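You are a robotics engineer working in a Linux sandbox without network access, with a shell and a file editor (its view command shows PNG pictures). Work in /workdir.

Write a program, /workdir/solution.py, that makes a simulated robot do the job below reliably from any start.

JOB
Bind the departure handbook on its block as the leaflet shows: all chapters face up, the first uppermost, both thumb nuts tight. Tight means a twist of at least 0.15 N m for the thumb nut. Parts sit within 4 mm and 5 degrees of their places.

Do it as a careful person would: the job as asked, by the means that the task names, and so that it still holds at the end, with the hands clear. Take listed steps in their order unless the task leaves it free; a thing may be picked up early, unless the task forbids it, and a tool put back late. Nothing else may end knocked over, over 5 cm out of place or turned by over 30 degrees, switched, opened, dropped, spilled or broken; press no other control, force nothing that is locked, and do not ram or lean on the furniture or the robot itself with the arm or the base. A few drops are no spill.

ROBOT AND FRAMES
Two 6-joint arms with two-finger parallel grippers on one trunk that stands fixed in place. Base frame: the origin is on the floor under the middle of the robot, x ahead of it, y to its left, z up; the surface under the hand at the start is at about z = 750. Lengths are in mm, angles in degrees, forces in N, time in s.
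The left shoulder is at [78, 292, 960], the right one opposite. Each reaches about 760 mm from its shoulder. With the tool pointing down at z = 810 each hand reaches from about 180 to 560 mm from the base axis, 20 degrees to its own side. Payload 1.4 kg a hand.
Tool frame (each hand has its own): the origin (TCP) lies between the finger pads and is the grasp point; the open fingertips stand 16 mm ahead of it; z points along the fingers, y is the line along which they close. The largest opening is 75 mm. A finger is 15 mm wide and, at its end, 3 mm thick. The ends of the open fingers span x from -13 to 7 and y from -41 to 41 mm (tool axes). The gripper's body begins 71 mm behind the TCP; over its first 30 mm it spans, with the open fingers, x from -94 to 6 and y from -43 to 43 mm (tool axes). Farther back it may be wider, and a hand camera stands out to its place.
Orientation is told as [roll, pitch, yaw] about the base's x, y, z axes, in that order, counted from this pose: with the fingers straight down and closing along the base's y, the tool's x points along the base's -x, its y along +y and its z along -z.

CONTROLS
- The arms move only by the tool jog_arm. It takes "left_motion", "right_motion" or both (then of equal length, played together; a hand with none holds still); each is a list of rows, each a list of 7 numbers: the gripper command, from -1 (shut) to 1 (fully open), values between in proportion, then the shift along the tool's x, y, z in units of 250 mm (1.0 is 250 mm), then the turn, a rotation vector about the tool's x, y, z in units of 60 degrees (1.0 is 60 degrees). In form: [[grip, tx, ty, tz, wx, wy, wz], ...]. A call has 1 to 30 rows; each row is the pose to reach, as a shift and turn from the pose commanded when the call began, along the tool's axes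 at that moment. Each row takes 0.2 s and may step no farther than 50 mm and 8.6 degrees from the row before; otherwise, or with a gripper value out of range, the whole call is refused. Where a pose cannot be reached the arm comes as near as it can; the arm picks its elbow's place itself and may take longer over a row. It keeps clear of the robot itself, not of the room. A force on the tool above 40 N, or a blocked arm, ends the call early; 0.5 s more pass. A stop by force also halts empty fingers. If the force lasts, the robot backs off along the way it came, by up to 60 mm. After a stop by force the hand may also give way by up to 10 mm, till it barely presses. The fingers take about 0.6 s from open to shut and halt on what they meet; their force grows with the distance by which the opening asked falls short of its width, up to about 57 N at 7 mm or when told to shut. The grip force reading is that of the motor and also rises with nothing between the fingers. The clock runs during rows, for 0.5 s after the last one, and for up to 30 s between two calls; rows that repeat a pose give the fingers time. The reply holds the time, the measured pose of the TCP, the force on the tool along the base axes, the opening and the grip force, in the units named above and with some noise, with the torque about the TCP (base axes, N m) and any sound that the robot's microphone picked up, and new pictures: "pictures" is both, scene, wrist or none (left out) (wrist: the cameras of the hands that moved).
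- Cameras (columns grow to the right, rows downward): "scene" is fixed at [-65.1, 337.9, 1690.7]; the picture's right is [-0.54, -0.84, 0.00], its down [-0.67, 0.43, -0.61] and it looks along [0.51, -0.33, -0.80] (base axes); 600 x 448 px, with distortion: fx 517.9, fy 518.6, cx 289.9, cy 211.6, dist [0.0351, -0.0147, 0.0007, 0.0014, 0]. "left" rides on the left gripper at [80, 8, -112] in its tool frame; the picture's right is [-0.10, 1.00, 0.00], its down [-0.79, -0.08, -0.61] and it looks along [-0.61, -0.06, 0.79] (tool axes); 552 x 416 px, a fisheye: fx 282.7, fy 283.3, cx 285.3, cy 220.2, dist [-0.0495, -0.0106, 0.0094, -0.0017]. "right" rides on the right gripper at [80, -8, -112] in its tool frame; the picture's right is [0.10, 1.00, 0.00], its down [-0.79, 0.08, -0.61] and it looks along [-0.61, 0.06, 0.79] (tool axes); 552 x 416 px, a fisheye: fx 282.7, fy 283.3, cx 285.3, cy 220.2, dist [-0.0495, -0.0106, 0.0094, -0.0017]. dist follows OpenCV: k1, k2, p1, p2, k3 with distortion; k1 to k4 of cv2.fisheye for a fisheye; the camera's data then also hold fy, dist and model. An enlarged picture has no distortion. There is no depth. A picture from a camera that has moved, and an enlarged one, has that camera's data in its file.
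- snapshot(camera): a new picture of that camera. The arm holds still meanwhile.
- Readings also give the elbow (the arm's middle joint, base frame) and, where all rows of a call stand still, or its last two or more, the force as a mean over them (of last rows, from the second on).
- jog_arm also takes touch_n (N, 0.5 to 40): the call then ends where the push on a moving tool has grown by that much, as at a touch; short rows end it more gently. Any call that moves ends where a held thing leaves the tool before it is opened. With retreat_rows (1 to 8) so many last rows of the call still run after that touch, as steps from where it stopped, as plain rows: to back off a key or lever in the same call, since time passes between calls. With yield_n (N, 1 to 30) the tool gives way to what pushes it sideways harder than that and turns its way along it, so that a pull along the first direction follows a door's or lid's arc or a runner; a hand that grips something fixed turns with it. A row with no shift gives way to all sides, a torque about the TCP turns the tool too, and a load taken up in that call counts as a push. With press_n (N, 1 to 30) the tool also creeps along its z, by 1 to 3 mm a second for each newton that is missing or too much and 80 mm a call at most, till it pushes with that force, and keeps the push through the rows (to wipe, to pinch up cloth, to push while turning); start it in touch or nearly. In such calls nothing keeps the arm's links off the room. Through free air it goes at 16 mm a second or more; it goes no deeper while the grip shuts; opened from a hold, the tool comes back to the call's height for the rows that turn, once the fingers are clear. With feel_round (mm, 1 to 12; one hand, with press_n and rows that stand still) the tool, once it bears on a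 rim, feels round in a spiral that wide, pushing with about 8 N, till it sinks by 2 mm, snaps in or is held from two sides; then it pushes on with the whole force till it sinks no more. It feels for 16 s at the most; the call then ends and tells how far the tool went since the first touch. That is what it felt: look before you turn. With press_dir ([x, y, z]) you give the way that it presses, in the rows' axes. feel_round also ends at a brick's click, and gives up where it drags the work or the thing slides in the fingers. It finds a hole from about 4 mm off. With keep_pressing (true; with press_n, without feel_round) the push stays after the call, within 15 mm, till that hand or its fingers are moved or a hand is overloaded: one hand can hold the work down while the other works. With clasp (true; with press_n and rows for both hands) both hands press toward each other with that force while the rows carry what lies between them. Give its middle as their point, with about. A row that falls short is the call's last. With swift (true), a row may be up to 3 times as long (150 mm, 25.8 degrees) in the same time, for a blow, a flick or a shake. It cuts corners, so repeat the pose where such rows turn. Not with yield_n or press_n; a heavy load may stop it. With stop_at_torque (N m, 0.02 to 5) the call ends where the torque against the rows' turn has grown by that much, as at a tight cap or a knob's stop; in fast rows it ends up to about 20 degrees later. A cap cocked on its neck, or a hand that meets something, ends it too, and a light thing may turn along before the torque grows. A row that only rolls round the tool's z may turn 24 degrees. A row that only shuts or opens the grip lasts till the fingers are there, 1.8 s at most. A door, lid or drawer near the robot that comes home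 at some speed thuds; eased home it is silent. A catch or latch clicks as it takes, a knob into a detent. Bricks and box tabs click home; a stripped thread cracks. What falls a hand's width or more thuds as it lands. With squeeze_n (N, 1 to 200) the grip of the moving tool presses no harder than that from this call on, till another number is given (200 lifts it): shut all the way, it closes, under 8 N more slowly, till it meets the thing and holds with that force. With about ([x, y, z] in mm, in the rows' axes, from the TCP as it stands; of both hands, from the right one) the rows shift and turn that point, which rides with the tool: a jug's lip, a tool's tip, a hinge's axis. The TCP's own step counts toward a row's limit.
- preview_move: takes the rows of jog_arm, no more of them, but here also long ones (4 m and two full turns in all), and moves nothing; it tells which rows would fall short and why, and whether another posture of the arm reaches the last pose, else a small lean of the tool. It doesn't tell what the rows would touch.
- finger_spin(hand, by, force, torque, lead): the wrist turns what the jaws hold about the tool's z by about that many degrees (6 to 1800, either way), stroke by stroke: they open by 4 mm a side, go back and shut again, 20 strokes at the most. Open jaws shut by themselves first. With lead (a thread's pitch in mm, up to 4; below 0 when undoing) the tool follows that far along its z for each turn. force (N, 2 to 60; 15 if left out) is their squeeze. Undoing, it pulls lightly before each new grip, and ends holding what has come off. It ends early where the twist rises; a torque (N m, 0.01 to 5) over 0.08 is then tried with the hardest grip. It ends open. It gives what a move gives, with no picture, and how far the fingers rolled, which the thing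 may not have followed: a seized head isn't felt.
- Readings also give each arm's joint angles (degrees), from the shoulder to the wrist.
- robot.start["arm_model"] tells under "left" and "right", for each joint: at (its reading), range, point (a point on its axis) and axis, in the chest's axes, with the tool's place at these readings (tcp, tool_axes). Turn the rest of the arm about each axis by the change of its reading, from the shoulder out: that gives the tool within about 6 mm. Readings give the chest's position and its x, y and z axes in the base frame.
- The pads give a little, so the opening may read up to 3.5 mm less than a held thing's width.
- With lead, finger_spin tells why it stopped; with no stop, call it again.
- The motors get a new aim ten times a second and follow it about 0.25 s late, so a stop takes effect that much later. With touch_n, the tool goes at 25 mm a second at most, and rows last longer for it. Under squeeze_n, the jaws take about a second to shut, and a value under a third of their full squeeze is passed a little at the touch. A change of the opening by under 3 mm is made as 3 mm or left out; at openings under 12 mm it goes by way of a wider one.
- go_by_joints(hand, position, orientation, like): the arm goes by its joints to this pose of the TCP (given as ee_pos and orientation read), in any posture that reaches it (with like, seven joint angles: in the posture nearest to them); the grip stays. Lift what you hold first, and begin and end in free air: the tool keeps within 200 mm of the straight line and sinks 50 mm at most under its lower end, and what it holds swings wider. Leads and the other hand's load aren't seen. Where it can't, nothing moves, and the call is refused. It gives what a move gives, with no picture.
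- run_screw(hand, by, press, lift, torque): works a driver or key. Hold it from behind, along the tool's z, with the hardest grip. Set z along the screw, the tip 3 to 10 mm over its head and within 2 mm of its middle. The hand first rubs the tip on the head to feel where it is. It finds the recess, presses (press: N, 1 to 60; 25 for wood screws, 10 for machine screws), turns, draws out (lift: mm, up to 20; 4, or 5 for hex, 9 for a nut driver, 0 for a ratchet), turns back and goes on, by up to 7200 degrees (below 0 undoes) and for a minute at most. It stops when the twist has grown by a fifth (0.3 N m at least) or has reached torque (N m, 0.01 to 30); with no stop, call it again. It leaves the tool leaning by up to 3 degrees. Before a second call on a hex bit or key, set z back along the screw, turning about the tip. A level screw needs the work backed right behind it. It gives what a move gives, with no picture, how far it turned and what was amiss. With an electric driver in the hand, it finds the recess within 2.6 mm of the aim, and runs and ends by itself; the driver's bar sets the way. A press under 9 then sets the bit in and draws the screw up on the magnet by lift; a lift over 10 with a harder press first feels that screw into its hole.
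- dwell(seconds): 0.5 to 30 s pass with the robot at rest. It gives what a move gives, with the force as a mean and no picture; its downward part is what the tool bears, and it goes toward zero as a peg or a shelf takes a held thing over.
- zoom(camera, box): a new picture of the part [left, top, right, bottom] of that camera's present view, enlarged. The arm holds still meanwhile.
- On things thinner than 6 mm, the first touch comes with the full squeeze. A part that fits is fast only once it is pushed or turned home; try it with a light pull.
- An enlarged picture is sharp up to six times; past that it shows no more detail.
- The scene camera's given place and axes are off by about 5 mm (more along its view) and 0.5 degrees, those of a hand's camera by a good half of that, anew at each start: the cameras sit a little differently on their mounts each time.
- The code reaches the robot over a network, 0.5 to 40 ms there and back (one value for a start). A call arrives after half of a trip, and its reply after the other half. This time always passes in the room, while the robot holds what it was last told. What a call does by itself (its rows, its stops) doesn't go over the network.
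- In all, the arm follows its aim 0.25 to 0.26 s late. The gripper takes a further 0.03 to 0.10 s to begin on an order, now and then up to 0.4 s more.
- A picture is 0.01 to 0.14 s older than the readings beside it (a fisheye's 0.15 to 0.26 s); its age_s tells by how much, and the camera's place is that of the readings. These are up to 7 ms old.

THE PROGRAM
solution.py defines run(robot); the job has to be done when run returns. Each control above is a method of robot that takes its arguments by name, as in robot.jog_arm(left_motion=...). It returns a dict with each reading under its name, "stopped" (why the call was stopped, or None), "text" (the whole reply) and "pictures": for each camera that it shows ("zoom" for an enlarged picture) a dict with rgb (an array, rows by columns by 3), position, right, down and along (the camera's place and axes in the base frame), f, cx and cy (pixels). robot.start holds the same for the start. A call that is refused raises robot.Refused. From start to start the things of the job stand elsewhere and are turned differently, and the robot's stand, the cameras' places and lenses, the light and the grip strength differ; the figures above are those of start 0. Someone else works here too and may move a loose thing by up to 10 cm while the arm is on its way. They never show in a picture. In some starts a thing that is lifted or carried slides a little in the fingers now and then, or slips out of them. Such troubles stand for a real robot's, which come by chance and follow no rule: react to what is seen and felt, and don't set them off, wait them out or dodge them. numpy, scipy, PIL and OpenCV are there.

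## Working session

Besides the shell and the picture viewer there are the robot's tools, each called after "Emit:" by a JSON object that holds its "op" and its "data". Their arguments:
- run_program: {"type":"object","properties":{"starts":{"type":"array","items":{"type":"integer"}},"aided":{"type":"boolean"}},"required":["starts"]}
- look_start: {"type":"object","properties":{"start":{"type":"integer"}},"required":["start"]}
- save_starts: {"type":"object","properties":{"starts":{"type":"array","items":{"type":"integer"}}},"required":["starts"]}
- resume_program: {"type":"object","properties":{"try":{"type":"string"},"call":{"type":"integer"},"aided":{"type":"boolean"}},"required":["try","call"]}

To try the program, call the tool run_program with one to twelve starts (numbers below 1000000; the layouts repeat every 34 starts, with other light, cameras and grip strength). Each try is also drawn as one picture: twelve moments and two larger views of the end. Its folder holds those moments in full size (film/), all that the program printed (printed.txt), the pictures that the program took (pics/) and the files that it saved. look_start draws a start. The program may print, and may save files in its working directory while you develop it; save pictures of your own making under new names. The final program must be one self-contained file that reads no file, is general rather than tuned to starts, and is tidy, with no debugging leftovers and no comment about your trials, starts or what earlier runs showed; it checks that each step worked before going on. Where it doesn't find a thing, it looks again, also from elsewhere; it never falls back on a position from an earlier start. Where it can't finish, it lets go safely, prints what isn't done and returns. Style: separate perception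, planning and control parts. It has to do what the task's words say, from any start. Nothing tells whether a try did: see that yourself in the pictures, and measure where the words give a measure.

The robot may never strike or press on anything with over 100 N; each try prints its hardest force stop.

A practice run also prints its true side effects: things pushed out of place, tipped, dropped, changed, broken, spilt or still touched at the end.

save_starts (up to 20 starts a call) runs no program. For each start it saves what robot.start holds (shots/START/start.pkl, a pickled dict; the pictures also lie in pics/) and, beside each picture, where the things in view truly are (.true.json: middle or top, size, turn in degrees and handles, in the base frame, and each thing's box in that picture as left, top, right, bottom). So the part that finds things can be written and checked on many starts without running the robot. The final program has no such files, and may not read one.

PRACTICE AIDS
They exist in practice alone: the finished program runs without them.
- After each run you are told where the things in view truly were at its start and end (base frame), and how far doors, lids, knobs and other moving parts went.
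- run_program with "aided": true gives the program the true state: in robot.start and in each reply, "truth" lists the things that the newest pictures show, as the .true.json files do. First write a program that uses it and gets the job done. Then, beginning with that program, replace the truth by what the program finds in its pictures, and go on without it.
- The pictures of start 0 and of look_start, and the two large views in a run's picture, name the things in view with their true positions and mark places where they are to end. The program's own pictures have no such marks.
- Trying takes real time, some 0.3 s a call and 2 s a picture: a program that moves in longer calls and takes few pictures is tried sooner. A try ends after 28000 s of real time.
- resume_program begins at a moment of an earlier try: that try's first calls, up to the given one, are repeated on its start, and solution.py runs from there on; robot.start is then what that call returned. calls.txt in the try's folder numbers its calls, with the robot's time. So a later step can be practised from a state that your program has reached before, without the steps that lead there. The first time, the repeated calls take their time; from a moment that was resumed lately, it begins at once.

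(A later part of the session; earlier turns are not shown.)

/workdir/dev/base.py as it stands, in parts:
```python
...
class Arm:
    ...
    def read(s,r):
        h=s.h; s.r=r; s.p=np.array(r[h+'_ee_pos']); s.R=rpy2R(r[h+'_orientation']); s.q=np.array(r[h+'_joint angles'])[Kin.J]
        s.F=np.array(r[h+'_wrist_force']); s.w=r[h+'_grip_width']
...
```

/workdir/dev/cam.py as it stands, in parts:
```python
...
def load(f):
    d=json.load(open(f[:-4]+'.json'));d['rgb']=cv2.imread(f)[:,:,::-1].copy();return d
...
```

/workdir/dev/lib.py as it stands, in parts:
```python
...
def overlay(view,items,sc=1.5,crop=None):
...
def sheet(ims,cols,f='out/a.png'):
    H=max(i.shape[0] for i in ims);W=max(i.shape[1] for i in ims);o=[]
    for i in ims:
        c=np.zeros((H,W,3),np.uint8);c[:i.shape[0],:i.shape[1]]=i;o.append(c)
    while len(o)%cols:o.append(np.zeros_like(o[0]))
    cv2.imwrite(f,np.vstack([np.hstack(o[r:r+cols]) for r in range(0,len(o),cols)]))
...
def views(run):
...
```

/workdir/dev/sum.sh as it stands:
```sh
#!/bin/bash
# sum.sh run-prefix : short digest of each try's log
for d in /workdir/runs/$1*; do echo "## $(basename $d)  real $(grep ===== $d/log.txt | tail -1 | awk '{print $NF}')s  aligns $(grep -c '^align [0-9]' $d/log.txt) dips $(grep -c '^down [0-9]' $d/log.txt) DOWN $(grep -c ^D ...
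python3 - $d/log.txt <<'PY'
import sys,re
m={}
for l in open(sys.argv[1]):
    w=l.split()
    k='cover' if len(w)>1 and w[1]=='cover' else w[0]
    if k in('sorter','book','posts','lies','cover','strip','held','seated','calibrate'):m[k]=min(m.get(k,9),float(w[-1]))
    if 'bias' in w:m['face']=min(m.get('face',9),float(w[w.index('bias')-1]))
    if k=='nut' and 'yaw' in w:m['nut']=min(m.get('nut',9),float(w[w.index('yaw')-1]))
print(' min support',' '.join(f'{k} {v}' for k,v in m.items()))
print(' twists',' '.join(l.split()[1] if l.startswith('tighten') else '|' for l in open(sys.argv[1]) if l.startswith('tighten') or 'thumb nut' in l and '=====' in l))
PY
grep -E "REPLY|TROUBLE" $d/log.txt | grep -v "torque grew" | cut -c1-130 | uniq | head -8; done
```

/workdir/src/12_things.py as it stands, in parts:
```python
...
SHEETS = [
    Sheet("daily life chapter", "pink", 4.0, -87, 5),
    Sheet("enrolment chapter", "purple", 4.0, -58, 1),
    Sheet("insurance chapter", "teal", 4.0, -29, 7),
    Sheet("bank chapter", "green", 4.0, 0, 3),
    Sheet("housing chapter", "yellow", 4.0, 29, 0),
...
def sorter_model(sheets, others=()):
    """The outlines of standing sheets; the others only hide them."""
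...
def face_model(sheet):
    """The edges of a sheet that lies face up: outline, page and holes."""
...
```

Emit:
{"op": "run_program", "data": {"starts": [5,35,45,54,61,65], "aided": true}}

```text
start 5: the program ran to its end; ended at 600 s after 366 calls; force stops 0; side effects: none; picture: runs/029_start5/film.png
truly, at the start (base frame, mm): daily life chapter middle [429.0, -237.0, 835.0], turned 127.0 degrees; enrolment chapter middle [440.0, -118.0, 835.0], turned 116.0 degrees; insurance chapter middle [424.0, -297.0, 835.0], turned 101.0 degrees; bank chapter middle [435.0, -177.0, 835.0], turned 85.0 degrees; housing chapter middle [443.0, -88.0, 835.0], turned 68.0 degrees; flight chapter middle [427.0, -267.0, 835.0], turned 54.0 degrees; visa chapter middle [437.0, -148.0, 835.0], turned 43.0 degrees; front cover middle [432.0, -207.0, 830.0], turned 85.0 degrees; clamping strip middle [404.0, 349.0, 772.0], turned -90.0 degrees; thumb nut middle [513.0, 412.0, 762.0], turned 11.0 degrees; thumb nut middle [406.0, 403.0, 765.0], turned 69.0 degrees; back cover middle [408.0, 219.0, 835.0], turned -90.0 degrees; binding block middle [408.0, 220.0, 782.0], turned -90.0 degrees; chapter sorter middle [433.0, -193.0, 778.0], turned -95.0 degrees; fastener board middle [404.0, 374.0, 760.0], turned -90.0 degrees
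truly, at the end (base frame, mm): daily life chapter middle [407.0, 214.0, 815.0], turned -91.0 degrees; enrolment chapter middle [406.0, 214.0, 819.0], turned -91.0 degrees; insurance chapter middle [407.0, 214.0, 823.0], turned -91.0 degrees; bank chapter middle [407.0, 214.0, 827.0], turned -91.0 degrees; housing chapter middle [407.0, 214.0, 831.0], turned -91.0 degrees; flight chapter middle [407.0, 214.0, 835.0], turned -91.0 degrees; visa chapter middle [406.0, 214.0, 839.0], turned -91.0 degrees; front cover middle [406.0, 219.0, 843.0], turned -91.0 degrees; clamping strip middle [409.0, 280.0, 846.0], turned -91.0 degrees; thumb nut middle [449.0, 280.0, 859.0], turned -132.0 degrees; thumb nut middle [369.0, 281.0, 859.0], turned -46.0 degrees; fastener board middle [404.0, 374.0, 760.0], turned -90.0 degrees; back cover middle [408.0, 219.0, 835.0], turned -90.0 degrees; binding block middle [408.0, 220.0, 782.0], turned -90.0 degrees; chapter sorter middle [433.0, -193.0, 778.0], turned -95.0 degrees
Could not put on the daily life chapter at try 1: the result does not look right
Could not put on the daily life chapter at try 2: the daily life chapter is not seen in its slot
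Could not screw on the near thumb nut at try 1: the thumb nut is not where it was seen
The handbook is bound.

start 35: the program ran to its end; ended at 581 s after 339 calls; force stops 0; side effects: none; picture: runs/029_start35/film.png
truly, at the start (base frame, mm): daily life chapter middle [439.0, -242.0, 835.0], turned 122.0 degrees; enrolment chapter middle [460.0, -123.0, 835.0], turned 111.0 degrees; insurance chapter middle [429.0, -301.0, 835.0], turned 97.0 degrees; bank chapter middle [449.0, -183.0, 835.0], turned 80.0 degrees; housing chapter middle [465.0, -94.0, 835.0], turned 64.0 degrees; flight chapter middle [434.0, -271.0, 835.0], turned 49.0 degrees; visa chapter middle [454.0, -153.0, 835.0], turned 38.0 degrees; front cover middle [444.0, -212.0, 830.0], turned 80.0 degrees; clamping strip middle [460.0, 369.0, 772.0], turned -99.0 degrees; thumb nut middle [531.0, 429.0, 765.0], turned 46.0 degrees; thumb nut middle [563.0, 478.0, 757.0], turned -178.0 degrees; back cover middle [458.0, 219.0, 835.0], turned -90.0 degrees; binding block middle [458.0, 220.0, 782.0], turned -90.0 degrees; fastener board middle [463.0, 394.0, 760.0], turned -99.0 degrees; chapter sorter middle [447.0, -198.0, 778.0], turned -100.0 degrees
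truly, at the end (base frame, mm): daily life chapter middle [455.0, 213.0, 815.0], turned -91.0 degrees; enrolment chapter middle [456.0, 213.0, 819.0], turned -91.0 degrees; insurance chapter middle [455.0, 213.0, 823.0], turned -91.0 degrees; bank chapter middle [455.0, 213.0, 827.0], turned -91.0 degrees; housing chapter middle [456.0, 213.0, 831.0], turned -91.0 degrees; flight chapter middle [457.0, 214.0, 835.0], turned -90.0 degrees; visa chapter middle [456.0, 213.0, 839.0], turned -91.0 degrees; front cover middle [455.0, 218.0, 843.0], turned -91.0 degrees; clamping strip middle [458.0, 280.0, 846.0], turned -90.0 degrees; thumb nut middle [498.0, 280.0, 860.0], turned -75.0 degrees; thumb nut middle [418.0, 280.0, 860.0], turned -56.0 degrees; fastener board middle [463.0, 394.0, 760.0], turned -99.0 degrees; back cover middle [457.0, 218.0, 835.0], turned -90.0 degrees; binding block middle [458.0, 220.0, 782.0], turned -90.0 degrees; chapter sorter middle [447.0, -198.0, 778.0], turned -100.0 degrees
Could not screw on the far thumb nut at try 1: the thumb nut does not sit square in the fingers
The handbook is bound.

start 45: the program ran to its end; ended at 610 s after 368 calls; force stops 0; side effects: none; picture: runs/029_start45/film.png
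truly, at the start (base frame, mm): daily life chapter middle [474.0, -395.0, 835.0], turned 136.0 degrees; enrolment chapter middle [465.0, -276.0, 835.0], turned 125.0 degrees; insurance chapter middle [479.0, -455.0, 835.0], turned 111.0 degrees; bank chapter middle [469.0, -336.0, 835.0], turned 95.0 degrees; housing chapter middle [462.0, -246.0, 835.0], turned 78.0 degrees; flight chapter middle [477.0, -425.0, 835.0], turned 64.0 degrees; visa chapter middle [467.0, -306.0, 835.0], turned 53.0 degrees; front cover middle [472.0, -365.0, 830.0], turned 95.0 degrees; clamping strip middle [460.0, 238.0, 772.0], turned -86.0 degrees; thumb nut middle [438.0, 323.0, 762.0], turned -109.0 degrees; thumb nut middle [508.0, 201.0, 762.0], turned -28.0 degrees; fastener board middle [458.0, 263.0, 760.0], turned -86.0 degrees; back cover middle [458.0, 69.0, 835.0], turned -90.0 degrees; binding block middle [458.0, 70.0, 782.0], turned -90.0 degrees; chapter sorter middle [471.0, -351.0, 778.0], turned -85.0 degrees
truly, at the end (base frame, mm): daily life chapter middle [456.0, 64.0, 815.0], turned -91.0 degrees; enrolment chapter middle [456.0, 64.0, 819.0], turned -91.0 degrees; insurance chapter middle [456.0, 64.0, 823.0], turned -91.0 degrees; bank chapter middle [456.0, 64.0, 827.0], turned -91.0 degrees; housing chapter middle [456.0, 64.0, 831.0], turned -90.0 degrees; flight chapter middle [456.0, 64.0, 835.0], turned -91.0 degrees; visa chapter middle [456.0, 64.0, 839.0], turned -91.0 degrees; front cover middle [456.0, 69.0, 843.0], turned -91.0 degrees; clamping strip middle [458.0, 131.0, 846.0], turned -90.0 degrees; thumb nut middle [417.0, 131.0, 859.0], turned 42.0 degrees; thumb nut middle [497.0, 131.0, 860.0], turned -106.0 degrees; chapter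 sorter middle [471.0, -351.0, 778.0], turned -85.0 degrees; fastener board middle [458.0, 263.0, 760.0], turned -86.0 degrees; back cover middle [458.0, 69.0, 835.0], turned -90.0 degrees
Could not put on the housing chapter at try 1: the right arm was stopped: stopped in row 6 (right hand): the held thing left the tool; the commanded pose is now the measured one
The handbook is bound.

start 54: the program ran to its end; ended at 644 s after 401 calls; force stops 0; side effects: none; picture: runs/029_start54/film.png
truly, at the start (base frame, mm): daily life chapter middle [457.0, -195.0, 835.0], turned 135.0 degrees; enrolment chapter middle [449.0, -76.0, 835.0], turned 124.0 degrees; insurance chapter middle [461.0, -255.0, 835.0], turned 110.0 degrees; bank chapter middle [453.0, -135.0, 835.0], turned 94.0 degrees; housing chapter middle [447.0, -46.0, 835.0], turned 77.0 degrees; flight chapter middle [459.0, -225.0, 835.0], turned 63.0 degrees; visa chapter middle [451.0, -106.0, 835.0], turned 52.0 degrees; front cover middle [455.0, -165.0, 830.0], turned 94.0 degrees; clamping strip middle [438.0, 408.0, 772.0], turned -91.0 degrees; thumb nut middle [389.0, 474.0, 765.0], turned -57.0 degrees; thumb nut middle [484.0, 495.0, 762.0], turned 107.0 degrees; chapter sorter middle [454.0, -151.0, 778.0], turned -86.0 degrees; fastener board middle [439.0, 433.0, 760.0], turned -91.0 degrees; back cover middle [458.0, 269.0, 835.0], turned -90.0 degrees; binding block middle [458.0, 270.0, 782.0], turned -90.0 degrees
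truly, at the end (base frame, mm): daily life chapter middle [456.0, 265.0, 815.0], turned -90.0 degrees; enrolment chapter middle [457.0, 265.0, 819.0], turned -90.0 degrees; insurance chapter middle [456.0, 264.0, 823.0], turned -91.0 degrees; bank chapter middle [456.0, 264.0, 827.0], turned -91.0 degrees; housing chapter middle [456.0, 264.0, 831.0], turned -91.0 degrees; flight chapter middle [456.0, 265.0, 835.0], turned -90.0 degrees; visa chapter middle [456.0, 264.0, 839.0], turned -91.0 degrees; front cover middle [456.0, 270.0, 843.0], turned -91.0 degrees; clamping strip middle [458.0, 332.0, 846.0], turned -91.0 degrees; thumb nut middle [498.0, 332.0, 859.0], turned 162.0 degrees; thumb nut middle [418.0, 332.0, 859.0], turned -60.0 degrees; fastener board middle [439.0, 433.0, 760.0], turned -91.0 degrees; back cover middle [458.0, 270.0, 835.0], turned -90.0 degrees; binding block middle [458.0, 270.0, 782.0], turned -90.0 degrees; chapter sorter middle [454.0, -151.0, 778.0], turned -86.0 degrees
Could not put on the enrolment chapter at try 1: the enrolment chapter is not seen in its slot
Could not put on the front cover at try 1: the right arm was stopped: stopped in row 6 (right hand): the held thing left the tool; the commanded pose is now the measured one
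The handbook is bound.

start 61: the program ran to its end; ended at 104 s after 75 calls; force stops 0; side effects: none; picture: runs/029_start61/film.png
truly, at the start (base frame, mm): daily life chapter middle [416.0, -336.0, 835.0], turned 136.0 degrees; enrolment chapter middle [407.0, -217.0, 835.0], turned 125.0 degrees; insurance chapter middle [421.0, -396.0, 835.0], turned 111.0 degrees; bank chapter middle [412.0, -276.0, 835.0], turned 95.0 degrees; housing chapter middle [404.0, -187.0, 835.0], turned 78.0 degrees; flight chapter middle [419.0, -366.0, 835.0], turned 64.0 degrees; visa chapter middle [409.0, -246.0, 835.0], turned 53.0 degrees; front cover middle [414.0, -306.0, 830.0], turned 95.0 degrees; clamping strip middle [395.0, 304.0, 772.0], turned -92.0 degrees; thumb nut middle [346.0, 340.0, 765.0], turned 178.0 degrees; thumb nut middle [320.0, 243.0, 757.0], turned 98.0 degrees; back cover middle [408.0, 119.0, 835.0], turned -90.0 degrees; binding block middle [408.0, 120.0, 782.0], turned -90.0 degrees; chapter sorter middle [413.0, -292.0, 778.0], turned -85.0 degrees; fastener board middle [396.0, 329.0, 760.0], turned -92.0 degrees
truly, at the end (base frame, mm): daily life chapter middle [406.0, 112.0, 815.0], turned -91.0 degrees; enrolment chapter middle [407.0, -217.0, 835.0], turned 99.0 degrees; insurance chapter middle [421.0, -396.0, 835.0], turned 97.0 degrees; bank chapter middle [412.0, -276.0, 835.0], turned 94.0 degrees; housing chapter middle [404.0, -187.0, 835.0], turned 92.0 degrees; flight chapter middle [419.0, -366.0, 835.0], turned 89.0 degrees; visa chapter middle [409.0, -246.0, 835.0], turned 87.0 degrees; front cover middle [414.0, -306.0, 830.0], turned 94.0 degrees; clamping strip middle [395.0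, 304.0, 772.0], turned -92.0 degrees; thumb nut middle [346.0, 340.0, 765.0], turned 178.0 degrees; thumb nut middle [320.0, 243.0, 757.0], turned 98.0 degrees; fastener board middle [396.0, 329.0, 760.0], turned -92.0 degrees; chapter sorter middle [413.0, -292.0, 778.0], turned -85.0 degrees; back cover middle [407.0, 118.0, 835.0], turned -90.0 degrees; binding block middle [408.0, 120.0, 782.0], turned -90.0 degrees
Could not put on the daily life chapter at try 1: the result does not look right
Could not put on the daily life chapter at try 2: the daily life chapter is not seen in its slot
Could not put on the daily life chapter at try 3: the daily life chapter is not seen in its slot
Could not put on the daily life chapter at try 4: the daily life chapter is not seen in its slot
Could not put on the daily life chapter at try 5: the daily life chapter is not seen in its slot
Not done: put on the daily life chapter; put on the enrolment chapter; put on the insurance chapter; put on the bank chapter; put on the housing chapter; put on the flight chapter; put on the visa chapter; put on the front cover; take the right hand away; put on the clamping strip; screw on the near thumb nut; screw on the far thumb nut; try both thumb nuts again

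start 65: the program ran to its end; ended at 627 s after 406 calls; force stops 0; side effects: none; picture: runs/029_start65/film.png
truly, at the start (base frame, mm): daily life chapter middle [519.0, -244.0, 835.0], turned 131.0 degrees; enrolment chapter middle [520.0, -124.0, 835.0], turned 120.0 degrees; insurance chapter middle [518.0, -304.0, 835.0], turned 106.0 degrees; bank chapter middle [519.0, -184.0, 835.0], turned 90.0 degrees; housing chapter middle [520.0, -94.0, 835.0], turned 73.0 degrees; flight chapter middle [519.0, -274.0, 835.0], turned 59.0 degrees; visa chapter middle [520.0, -154.0, 835.0], turned 48.0 degrees; front cover middle [519.0, -214.0, 830.0], turned 90.0 degrees; clamping strip middle [502.0, 431.0, 772.0], turned -73.0 degrees; thumb nut middle [471.0, 342.0, 757.0], turned -113.0 degrees; thumb nut middle [424.0, 342.0, 757.0], turned 12.0 degrees; back cover middle [508.0, 219.0, 835.0], turned -90.0 degrees; binding block middle [508.0, 220.0, 782.0], turned -90.0 degrees; chapter sorter middle [519.0, -200.0, 778.0], turned -90.0 degrees; fastener board middle [495.0, 455.0, 760.0], turned -73.0 degrees
truly, at the end (base frame, mm): daily life chapter middle [507.0, 213.0, 815.0], turned -90.0 degrees; enrolment chapter middle [506.0, 213.0, 819.0], turned -91.0 degrees; insurance chapter middle [506.0, 213.0, 823.0], turned -91.0 degrees; bank chapter middle [506.0, 213.0, 827.0], turned -91.0 degrees; housing chapter middle [506.0, 213.0, 831.0], turned -91.0 degrees; flight chapter middle [506.0, 212.0, 835.0], turned -91.0 degrees; visa chapter middle [506.0, 212.0, 839.0], turned -91.0 degrees; front cover middle [505.0, 218.0, 843.0], turned -91.0 degrees; clamping strip middle [508.0, 281.0, 846.0], turned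 -90.0 degrees; thumb nut middle [467.0, 280.0, 859.0], turned 43.0 degrees; thumb nut middle [547.0, 280.0, 860.0], turned -54.0 degrees; fastener board middle [495.0, 455.0, 760.0], turned -73.0 degrees; back cover middle [507.0, 218.0, 835.0], turned -90.0 degrees; binding block middle [508.0, 220.0, 782.0], turned -90.0 degrees; chapter sorter middle [519.0, -200.0, 778.0], turned -90.0 degrees
The handbook is bound.
```

```bash
cd /workdir; dev/sum.sh 029
```

```text
## 029_start35  real 1075s  aligns 19 dips 8 DOWN 3 strokes 2
TROUBLE the thumb nut does not sit square in the fingers
## 029_start45  real 1182s  aligns 18 dips 8 DOWN 4 strokes 3
REPLY 201.2 stopped in row 6 (right hand): the held thing left the tool; the commanded pose is now the measured one
TROUBLE the right arm was stopped: stopped in row 6 (right hand): the held thing left the tool; the commanded pose is now the meas
## 029_start5  real 1174s  aligns 26 dips 10 DOWN 3 strokes 2
TROUBLE the result does not look right
TROUBLE the daily life chapter is not seen in its slot
TROUBLE the thumb nut is not where it was seen
## 029_start54  real 1278s  aligns 33 dips 16 DOWN 3 strokes 2
TROUBLE the enrolment chapter is not seen in its slot
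REPLY 397.9 stopped in row 6 (right hand): the held thing left the tool; the commanded pose is now the measured one
TROUBLE the right arm was stopped: stopped in row 6 (right hand): the held thing left the tool; the commanded pose is now the meas
## 029_start61  real 23s  aligns 2 dips 1 DOWN 0 strokes 0
 min support calibrate 0.9 sorter 0.0 book 0.97 posts 0.99 face 0.96 lies 0.82
 twists 
TROUBLE the result does not look right
TROUBLE the daily life chapter is not seen in its slot
## 029_start65  real 1262s  aligns 40 dips 24 DOWN 4 strokes 4Traceback (most recent call last):
  File "<stdin>", line 6, in <module>
ValueError: could not convert string to float: '0.01]'
Traceback (most recent call last):
  File "<stdin>", line 6, in <module>
ValueError: could not convert string to float: '0.06]'
Traceback (most recent call last):
  File "<stdin>", line 6, in <module>
ValueError: could not convert string to float: '-0.01]'
Traceback (most recent call last):
  File "<stdin>", line 6, in <module>
ValueError: could not convert string to float: ']'
Traceback (most recent call last):
  File "<stdin>", line 6, in <module>
ValueError: could not convert string to float: '-0.02]'
```

```bash
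cd /workdir && sed -i "s/if k in('sorter'/if ']' not in w[-1] and k in('sorter'/" dev/sum.sh; dev/sum.sh 029 | grep -E "##|min"; for s in 5 61; do echo; grep -E "^book|^posts|^lies|^down" runs/029_start$s/log.txt | head -14 | cut -c1-80; done; for s in 5 35 45 54 65; do grep ^lies runs/029_start$s/log.txt | sed 's/lies//; s/\] \[.*/]/' | tr -d '\n'; echo; done; grep -B4 -A6 "TROUBLE the enrol" runs/029_start54/log.txt | cut -c1-150
```

```text
## 029_start35  real 1075s  aligns 19 dips 8 DOWN 3 strokes 2
 min support calibrate 0.92 sorter 0.61 book 0.99 posts 0.94 face 0.88 lies 0.81 strip 0.94 cover 0.74 held 0.38 nut 0.94 seated 0.1
## 029_start45  real 1182s  aligns 18 dips 8 DOWN 4 strokes 3
 min support calibrate 0.86 sorter 0.76 book 0.76 posts 0.97 face 0.87 lies 0.0 strip 0.96 cover 0.74 held 0.82 nut 0.74 seated 0.79
## 029_start5  real 1174s  aligns 26 dips 10 DOWN 3 strokes 2
 min support calibrate 0.84 sorter 0.0 book 0.97 posts 0.97 face 0.71 lies 0.82 strip 0.96 cover 0.73 held 0.84 nut 0.83 seated 0.85
## 029_start54  real 1278s  aligns 33 dips 16 DOWN 3 strokes 2
 min support calibrate 0.92 sorter 0.42 book 0.97 posts 1.0 face 0.91 lies 0.0 strip 0.95 cover 0.77 held 0.78 nut 0.76 seated 0.85
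## 029_start61  real 23s  aligns 2 dips 1 DOWN 0 strokes 0
 min support calibrate 0.9 sorter 0.0 book 0.97 posts 0.99 face 0.96 lies 0.82
## 029_start65  real 1262s  aligns 40 dips 24 DOWN 4 strokes 4
 min support calibrate 0.93 sorter 0.74 book 0.99 posts 1.02 face 0.93 lies 0.84 strip 0.9 cover 0.73 held 0.74 nut 0.56 seated 0.83

book [414.5 215. 813.5] [-1.4 -1.3 0.4] 0.97
book [408.4 224.8 812.9] [1. -0. 0.9] 0.97
posts [0.1 0.2 0. ] [0. -0. -0.2] 1.26
posts [0. -0.1 -0. ] [0. 0. 0.] 1.23
down 52.9 [-1.4 -1. -7.4] [-9. 1.4 0.1] 0.93 bias [13.3 -2.1 -15.4] [-0.2 3.5 -4
lies [-2.1 2.4 11.8] [0.5 4.7 -0.5] 0.82
posts [0.1 -0.3 -0.8] [0. -0. -0.2] 1.1
posts [0. 0.1 0. ] [0. 0. 0.] 1.1
lies [-2.1 2.5 11.1] [0.7 4.3 -0.2] 0.83
posts [-0. -0. -0.4] [0. 0. 0.] 1.1
posts [0.1 -0. 0.4] [0. 0. 0.] 1.09
lies [-1.4 -0.5 2.9] [-0.5 0.8 -0.7] 0.88
posts [-0. -0. -0.4] [0. 0. 0.] 1.1
posts [0.1 0.2 1.2] [-0. 0. 0.2] 1.1

book [402.3 121.8 809. ] [0.9 -1. -4.3] 0.97
book [398.8 117.2 811. ] [0.1 -1.1 -3.8] 0.97
posts [-0.1 0.1 -0.8] [-0. 0. -0.1] 1.22
posts [-0. 0. 0.8] [-0. 0. -0.1] 1.13
down 49.5 [-2.1 -1. -7. ] [-9.9 2. 0.5] 0.96 bias [15.9 -1.6 6.7] [1.6 -0.1 3.5]
lies [-2.7 2.3 11.5] [-1.1 4.9 -0.5] 0.83
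posts [-0.5 -0.5 0.4] [0. -0. 0.2] 1.0
posts [0.1 -0.1 -0.4] [0. -0. 0.1] 1.01
lies [-2.2 2.9 11.4] [-1.1 4.9 -0.8] 0.84
posts [0. -0.1 0. ] [0. 0. 0.] 1.0
posts [-0. -0. -0.4] [0. 0. 0.] 1.0
lies [-2.3 2.8 11.7] [-1.3 4.9 -1. ] 0.82
posts [-0.1 -0. 0. ] [-0. 0. -0.1] 1.02
posts [0.1 0.1 0.4] [0. -0. 0.1] 1.02
 [-2.1 2.4 11.8] [-2.1 2.5 11.1] [-1.4 -0.5 2.9] [-1.8 -0.6 -0.2] [-2. -0.7 -1.2] [-1.7 -1. -0.2] [-1.5 -1.1 -0.6] [-1.8 -0.2 0.4] [-1.8 -0.6 -0.1] [-2.3 -0.8 -0.4]
 [-2.5 -1.1 0.4] [-1.9 -0.4 -0.1] [-1.5 -0.7 -0.8] [-1.6 -0.5 -0.9] [-1.5 -0.9 -1.1] [-1.7 -0.4 0.8] [-1.2 -0.8 0.3] [-2.1 -0.5 -0.2]
 [-1.8 -0.8 2.2] [-1.6 -0.2 0.2] [-1.4 -1.4 -1.2] [-1.1 -1.8 -1.6] [0. 0. 0.] [-1.2 -1.2 -0.9] [-1.6 -0.4 1. ] [-1.7 -0.5 1.2] [-2.3 -0.6 0. ]
 [-2.6 -0.7 1.5] [0. 0. 0.] [-2.1 -0.4 -0.3] [-1.3 -0.3 -0.2] [-0.8 -0.3 -1.6] [-1.2 -1.1 -1.3] [-2. -0.2 1.3] [-1.6 -0.8 0.7] [0. 0. 0.] [-2.2 -0.6 -0.5]
 [-2.1 -0.9 1.1] [-1. -1.4 -1.6] [-1.7 -0.8 -0.9] [-1.5 -0.8 -1. ] [-1.7 -0.7 -0.5] [-1.9 -0.1 1.7] [-1.8 -0.5 0.2] [-2.3 -0.5 -0.6]
posts [-0.3 -0.5 -0.4] [0. -0. -0.2] 1.18
===== put on the enrolment chapter 64.1 106
sorter [452.1 -157.4 903.3] [0.1 0.2 -0.5] 0.84 [-0. 0. -0.2] [0. -0. -0.] 0.93
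sorter [452.6 -148.7 899.8] [1.6 -0.2 0.8] 0.64 [0. -0.2 0.2] [0. 0. -0.] 0.42
TROUBLE the enrolment chapter is not seen in its slot
posts [-0.1 0.1 0.4] [0. 0. 0.] 1.14
lies [0. 0. 0.] [0. 0. 0.] 0.0
sorter [459.9 -159.9 900.8] [-0.9 0.6 -0.7] 0.79
sorter [453.5 -154.8 903. ] [0.6 -0.8 -0.6] 0.85 [0. 0.1 -0. ] [0. -0. 0.] 0.97
sorter [452.7 -148.4 899.8] [1.9 0. 0.8] 0.68 [0. -0.4 0.4] [0.1 0.1 -0. ] 0.53
shut 3.4 [1.3 0.5 -0.4]
```

```bash
cd /workdir && grep -B7 -A5 "TROUBLE the thumb" runs/029_start5/log.txt | cut -c1-150; echo; grep -B9 -A9 "TROUBLE the thumb" runs/029_start35/log.txt | grep -v -E "^trim|^spots" | cut -c1-150; echo;  grep -E "^align [0-9]|^down [0-9]|^=====|^posts" runs/029_start65/log.txt | cut -d'b' -f1 | head -48 | cut -c1-60 | paste - - 
```

```text
arrive cover [408.6 217.8 843.4] [0. 0. -0.7] 0.73
strip lies [-0.2 -1.3 2. ] [-0. -0. 0.5] 0.96
===== screw on the near thumb nut 442.3 849
board [406.1 378.3 754. ] [0.1 -0.2 -0.1] 0.96
spots [(array([512., 416., 761.]), 0.94), (array([410., 406., 761.]), 0.91), (array([460., 338., 761.]), 0.33), (array([550., 464., 761.]), 0.31)]
nut [510.51 417.31 765.44] 26.23 0.9
spots [(array([531., 397., 765.]), 0.1), (array([527., 437., 765.]), 0.01), (array([493., 407., 765.]), 0.0), (array([495., 437., 765.]), -0.0)]
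TROUBLE the thumb nut is not where it was seen
board [407.2 380. 755.2] [0.4 -0.4 0.1] 0.98
spots [(array([410., 409., 761.]), 0.92), (array([580., 363., 761.]), 0.68), (array([524., 455., 761.]), 0.31), (array([524., 347., 761.]), 0.31)]
nut [409.25 408.38 767.66] 11.21 0.87
spots [(array([405., 406., 768.]), 0.88), (array([427., 406., 768.]), -0.05), (array([429., 428., 768.]), -0.05), (array([389., 422., 768.]), -0.11)]
nut [405.87 407.26 765.27] 1.4 0.88 yaw -0.01 lean 0.0

nut [530.8 424.69 770.11] 2.54 0.98 yaw 61.29 lean 0.0
shut 23.0 [-3. -3.5 -7. ] [1. -0.6 0. ]
arrive cover [457.2 216.4 841.3] [0.1 -0.4 -0.3] 0.92
arrive cover [456.8 216.4 841.7] [0. -0. -0.3] 0.79
held [-1.89 -2.95 11.59] 39.0 0.38
TROUBLE the thumb nut does not sit square in the fingers
arrive cover [456.9 218. 841.3] [-0.2 0. -0.1] 0.74
arrive cover [456.9 218.1 841.1] [0. -0. -0.1] 0.81
seated [-0. 0.1 6.1] [0.1 -0.2 0. ] 0.1
board [467. 393.8 755.3] [-0.2 -0.3 -8. ] 1.0
nut [465.11 416.89 764.52] 4.74 0.76
nut [463.71 416.66 766.74] 2.15 0.94 yaw 50.6 lean 0.0

===== find the sorter and the 	posts [-0.5 0.4 1.2] [-0. 0. -0.3] 1.3
===== put on the daily life chapter 5.1 21	posts [0.3 -0.1 0. ] [0. -0. 0.2] 1.28
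align 41.9 [-1.5 0.2 7.2] [-8.4 -0.2 0.7] 1.0 	align 44.1 [-0.5 1.4 7.8] [-8.4 -0.1 0.7] 1.0 
align 46.3 [-0. -0.8 3.7] [-8.8 0.4 0.3] 1.0 	down 48.5 [-0.5 -1.3 -1. ] [-9.3 1. 0.3] 0.98 
align 50.1 [0.2 -0.7 5.3] [-8.5 0.1 0.3] 1.0 	down 52.3 [-0.5 -1.3 -1. ] [-9.3 1.1 0.3] 0.98 
align 53.9 [-0.1 -0.8 3.3] [-8.8 0.5 0.3] 1.0 	align 55.5 [1.1 0. 4.9] [-9.1 -0.2 0.3] 1.0 
down 57.8 [-0. -1.2 -6.4] [-10.4 1.3 0.4] 0.96 	posts [0.4 -0.7 -0.8] [0. 0. 0.] 1.16
===== put on the enrolment chapter 68.2 111	posts [-0.3 0.1 0.4] [0. 0. 0.] 1.16
align 96.9 [-0.4 0. 7.7] [-8. -0.2 0.2] 1.0 	align 99.1 [-1. 0.2 7.5] [-8. -0.3 0.4] 1.0 
align 101.3 [0.3 -0.4 6.3] [-8.2 -0.2 0. ] 0.99 	down 103.5 [-0.9 -1.7 -5.1] [-9.5 1.3 0.1] 0.99 
posts [-0. -0.1 -0.4] [-0. 0. -0.1] 1.22	===== put on the insurance chapter 113.8 188
posts [0. 0.1 0.4] [0. 0. 0.] 1.18	align 142.9 [-1.4 -0.9 6.3] [-8.3 -0.1 0.2] 1.0 
align 145.2 [-0.9 0. 6.2] [-8.4 0.1 0.2] 1.0 	align 147.4 [0.4 -0.5 5.8] [-8.5 0.1 -0. ] 1.0 
down 149.6 [-0.6 -1.4 -2.8] [-9.5 1.2 0.1] 0.97 	align 151.2 [-0.1 -1. 0.9] [-9.1 0.6 0. ] 0.98 
align 152.8 [0.6 -0.4 7.1] [-8.5 -0.3 -0. ] 1.0 	down 155.0 [-0.5 -1.4 -2.9] [-9.6 1. 0.1] 0.95 
align 156.7 [0.3 -0.7 4.4] [-8.7 0.1 -0. ] 1.0 	down 158.9 [-0.5 -1.4 -2.9] [-9.6 1. 0.1] 0.95 
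align 160.5 [0.4 -0.6 5.4] [-8.6 0.1 -0. ] 1.0 	down 162.7 [-0.5 -1.4 -3. ] [-9.6 1. 0.1] 0.96 
posts [0. -0.1 -0.4] [0. -0. 0.1] 1.23	===== put on the 
posts [-0.1 0.1 0.4] [-0. 0. -0.1] 1.18	align 200.7 [-1. -0.4 7.3] [-8.1 0. 0.1] 1.0 
align 202.9 [0.6 -0.3 7.7] [-8.3 -0.2 -0.1] 1.0 	down 205.1 [-0.6 -1.3 -2.9] [-9.5 1.1 0.1] 0.97 
align 206.7 [0.1 -0.8 2.2] [-8.9 0.4 -0. ] 0.98 	down 208.9 [-0.6 -1.4 -3.3] [-9.6 1.1 0.1] 0.98 
posts [-0.2 0.1 -0.4] [0. 0. 0.] 1.21	===== put on the housing chapter 218.8 388
posts [0.3 -0.3 0. ] [0. -0. 0.1] 1.12	align 246.8 [-1.1 0.1 7.9] [-7.9 0.1 0.5] 1.0 
align 249.0 [1. -0.5 5.3] [-8.4 0.5 0.1] 1.0 	down 251.2 [0.1 -1.2 -1.4] [-8.9 2.1 0.1] 1.0 
```

```bash
cd /workdir && grep -B9 "^shut 23.0 \[-3" runs/029_start35/log.txt | cut -c1-150; cat > dev/t13.py <<'EOF'
exec(open('/workdir/dev/lib.py').read())
ims=[]
for r in ('029_start61','029_start5'):
    v=[v for v in views(r) if v.tag=='check'][0];ims.append(overlay(v,[(face_model(SHEETS[0]),v.n['S'])],2,(v.n['S'].p,(560,420))))
v=[v for v in views('029_start54') if v.tag=='rpre'][1];ims.append(overlay(v,[(sorter_model(SHEETS[1:]),v.n['S'])],1))
V=views('029_start35');i=[i for i,v in enumerate(V) if v.tag=='nut'][2];ims+=[overlay(V[i],[],1),overlay(V[i+1],[(nut_model,V[i+1].n['S'])],.75)]
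v=[v for v in V[i+2:] if v.model is None][0];ims.append(overlay(v,[(nut_model,v.n['S'])],.75))
sheet(ims,3)
EOF
python3 dev/t13.py
```

```text
===== screw on the far thumb nut 471.0 870
board [469.8 393.2 755. ] [-0.3 -0.4 -8. ] 0.95
spots [(array([538., 428., 761.]), 0.8), (array([526., 366., 761.]), 0.36), (array([520., 344., 761.]), 0.28), (array([356., 290., 761.]), 0.26)]
nut [533.54 429.41 766.53] 3.24 0.9
spots [(array([532., 425., 767.]), 0.86), (array([530., 447., 767.]), -0.03), (array([554., 425., 767.]), -0.09), (array([516., 409., 767.]), -0.11)]
nut [530.8 424.69 770.11] 2.54 0.98 yaw 61.29 lean 0.0
trim [3.2 -0.7 3.5 0.3 -0.4 -0.1] [0.24 0. -0.92 0.35 0.15 0.25] [0.15 0.18 -1.11 0.71 0.2 0.06]
trim [1.8 -0.5 0.5 0. -0.2 0. ] [0.11 -0. -0.17 -0.14 0. 0.17] [0.12 -0.14 -2.32 0.34 -0.23 0.45]
trim [-7.7 -1.6 -9.6 -0.4 1.9 -0.3] [0. 0.5 1.41 -0. 0.23 -0.34] [-0.03 0.56 0.21 0.64 0.06 -0.45]
shut 23.0 [-3. -3.5 -7. ] [1. -0.6 0. ]
```

View /workdir/out/a.png

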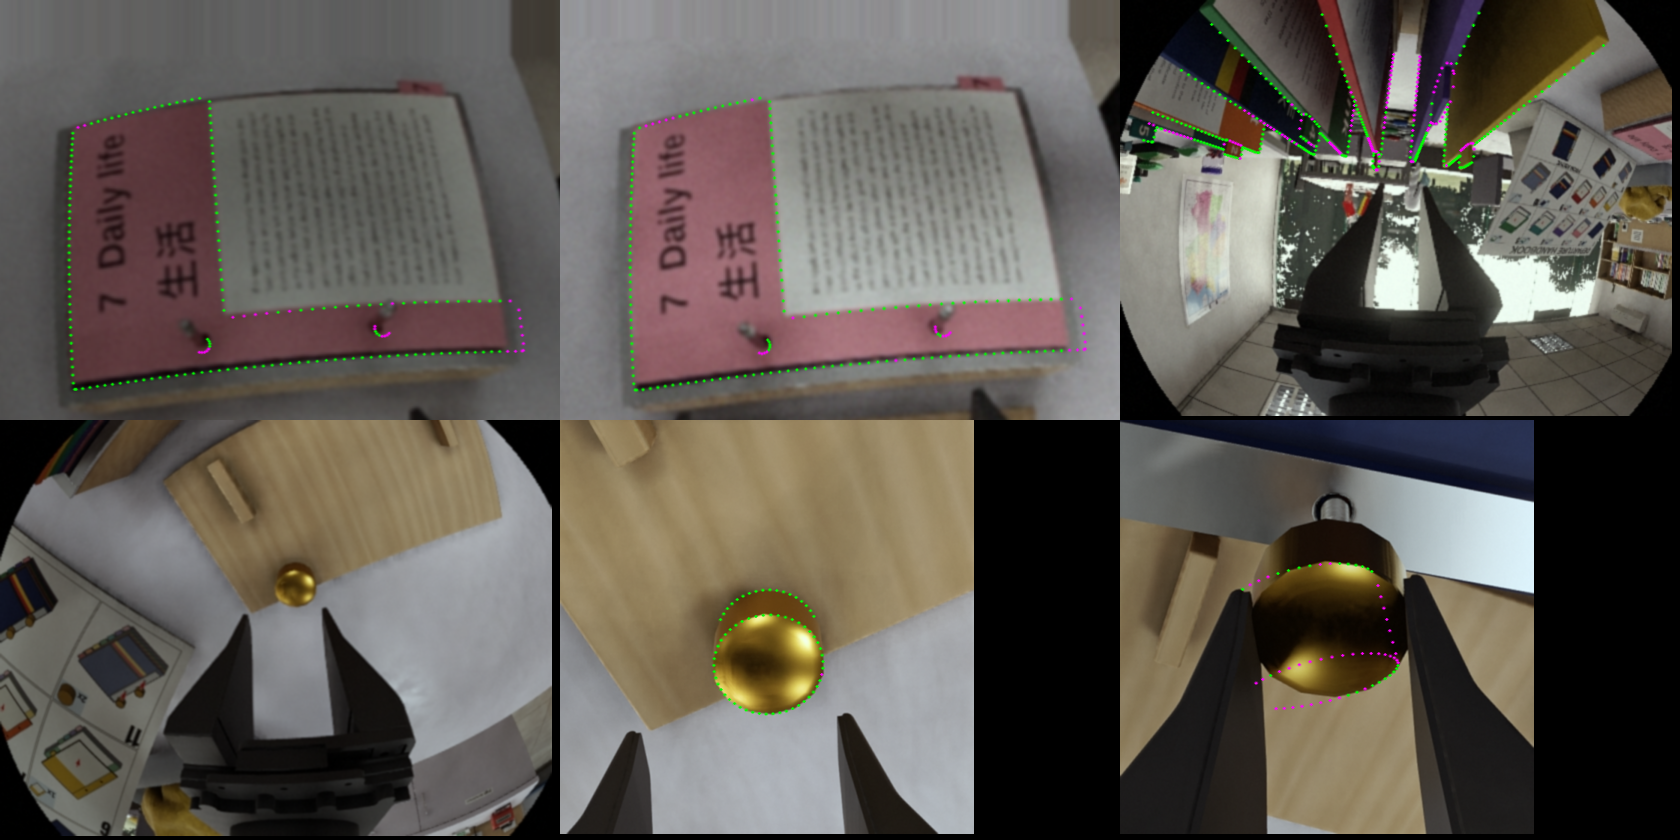

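```bash
cd /workdir && cat > dev/t14.py <<'EOF'
exec(open('/workdir/dev/lib.py').read())
P=pickle.load(open(f'runs/029_start35/plays.pkl','rb'));V=views('029_start35');i=[i for i,v in enumerate(V) if v.tag=='nut'][2]
for h,a,q,k in P:
    if k==i+2:
        print(len(a),'aims',*( [r.round(2) for r in a[[1,-1]]]),'\n     end',q,'lag',a[-1]-q)
EOF
python3 dev/t14.py | head -14
```

```text
6 aims [-18.2   74.3   23.64  80.78  90.4   43.04] [-18.26  74.08  25.7   80.22  90.64  43.61] 
     end [-18.56  75.91  26.1   80.71  89.4   42.72] lag [ 0.3  -1.83 -0.39 -0.49  1.24  0.9 ]
6 aims [-18.18  73.84  28.18  77.86  90.49  43.6 ] [-18.3   74.37  29.72  76.3   90.64  43.36] 
     end [-18.66  75.2   31.25  76.55  89.55  42.71] lag [ 0.36 -0.82 -1.53 -0.25  1.09  0.65]
8 aims [-19.56  74.36  31.    75.01  87.72  41.23] [-18.08  74.36  29.68  78.32  90.76  43.85] 
     end [-18.51  75.38  30.13  77.26  89.76  42.77] lag [ 0.43 -1.02 -0.45  1.06  1.01  1.08]
8 aims [-19.34  74.54  30.91  78.9   89.55  41.37] [-17.97  74.54  29.39  76.11  89.55  43.95] 
     end [-18.39  75.24  27.82  77.6   89.53  43.22] lag [ 0.42 -0.7   1.58 -1.49  0.02  0.72]
8 aims [-18.4   74.4   27.89  77.5   87.66  43.14] [-18.4   76.2   29.69  77.5   90.76  41.84] 
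     end [-18.42  75.8   28.03  78.24  89.59  42.77] lag [ 0.02  0.4   1.66 -0.74  1.18 -0.93]
4 aims [-18.43  74.93  28.37  78.14  89.46  42.75] [-18.43  74.93  28.37  78.14  89.46  42.75] 
     end [-18.48  75.7   27.61  78.13  89.35  42.82] lag [ 0.05 -0.78  0.75  0.02  0.12 -0.08]
27 aims [-18.55  72.87  25.47  81.45  88.74  42.71] [ -3.59  39.15  73.52  69.72  88.94 105.17] 
     end [ -3.66  38.78  72.48  70.99  88.7  104.32] lag [ 0.06  0.37  1.04 -1.27  0.23  0.85]
```

```bash
cd /workdir && ls && wc -l src/*.py
```

```text
__pycache__
build.sh
dev
out
pics
runs
shots
solution.py
src
src_ctx3
start0
  144 src/00_geometry.py
  255 src/10_vision.py
  239 src/12_things.py
  107 src/14_fasteners.py
   98 src/20_planning.py
  126 src/22_planning.py
  258 src/30_control.py
  212 src/34_stack.py
  350 src/38_clamp.py
   54 src/40_job.py
 1843 total
```

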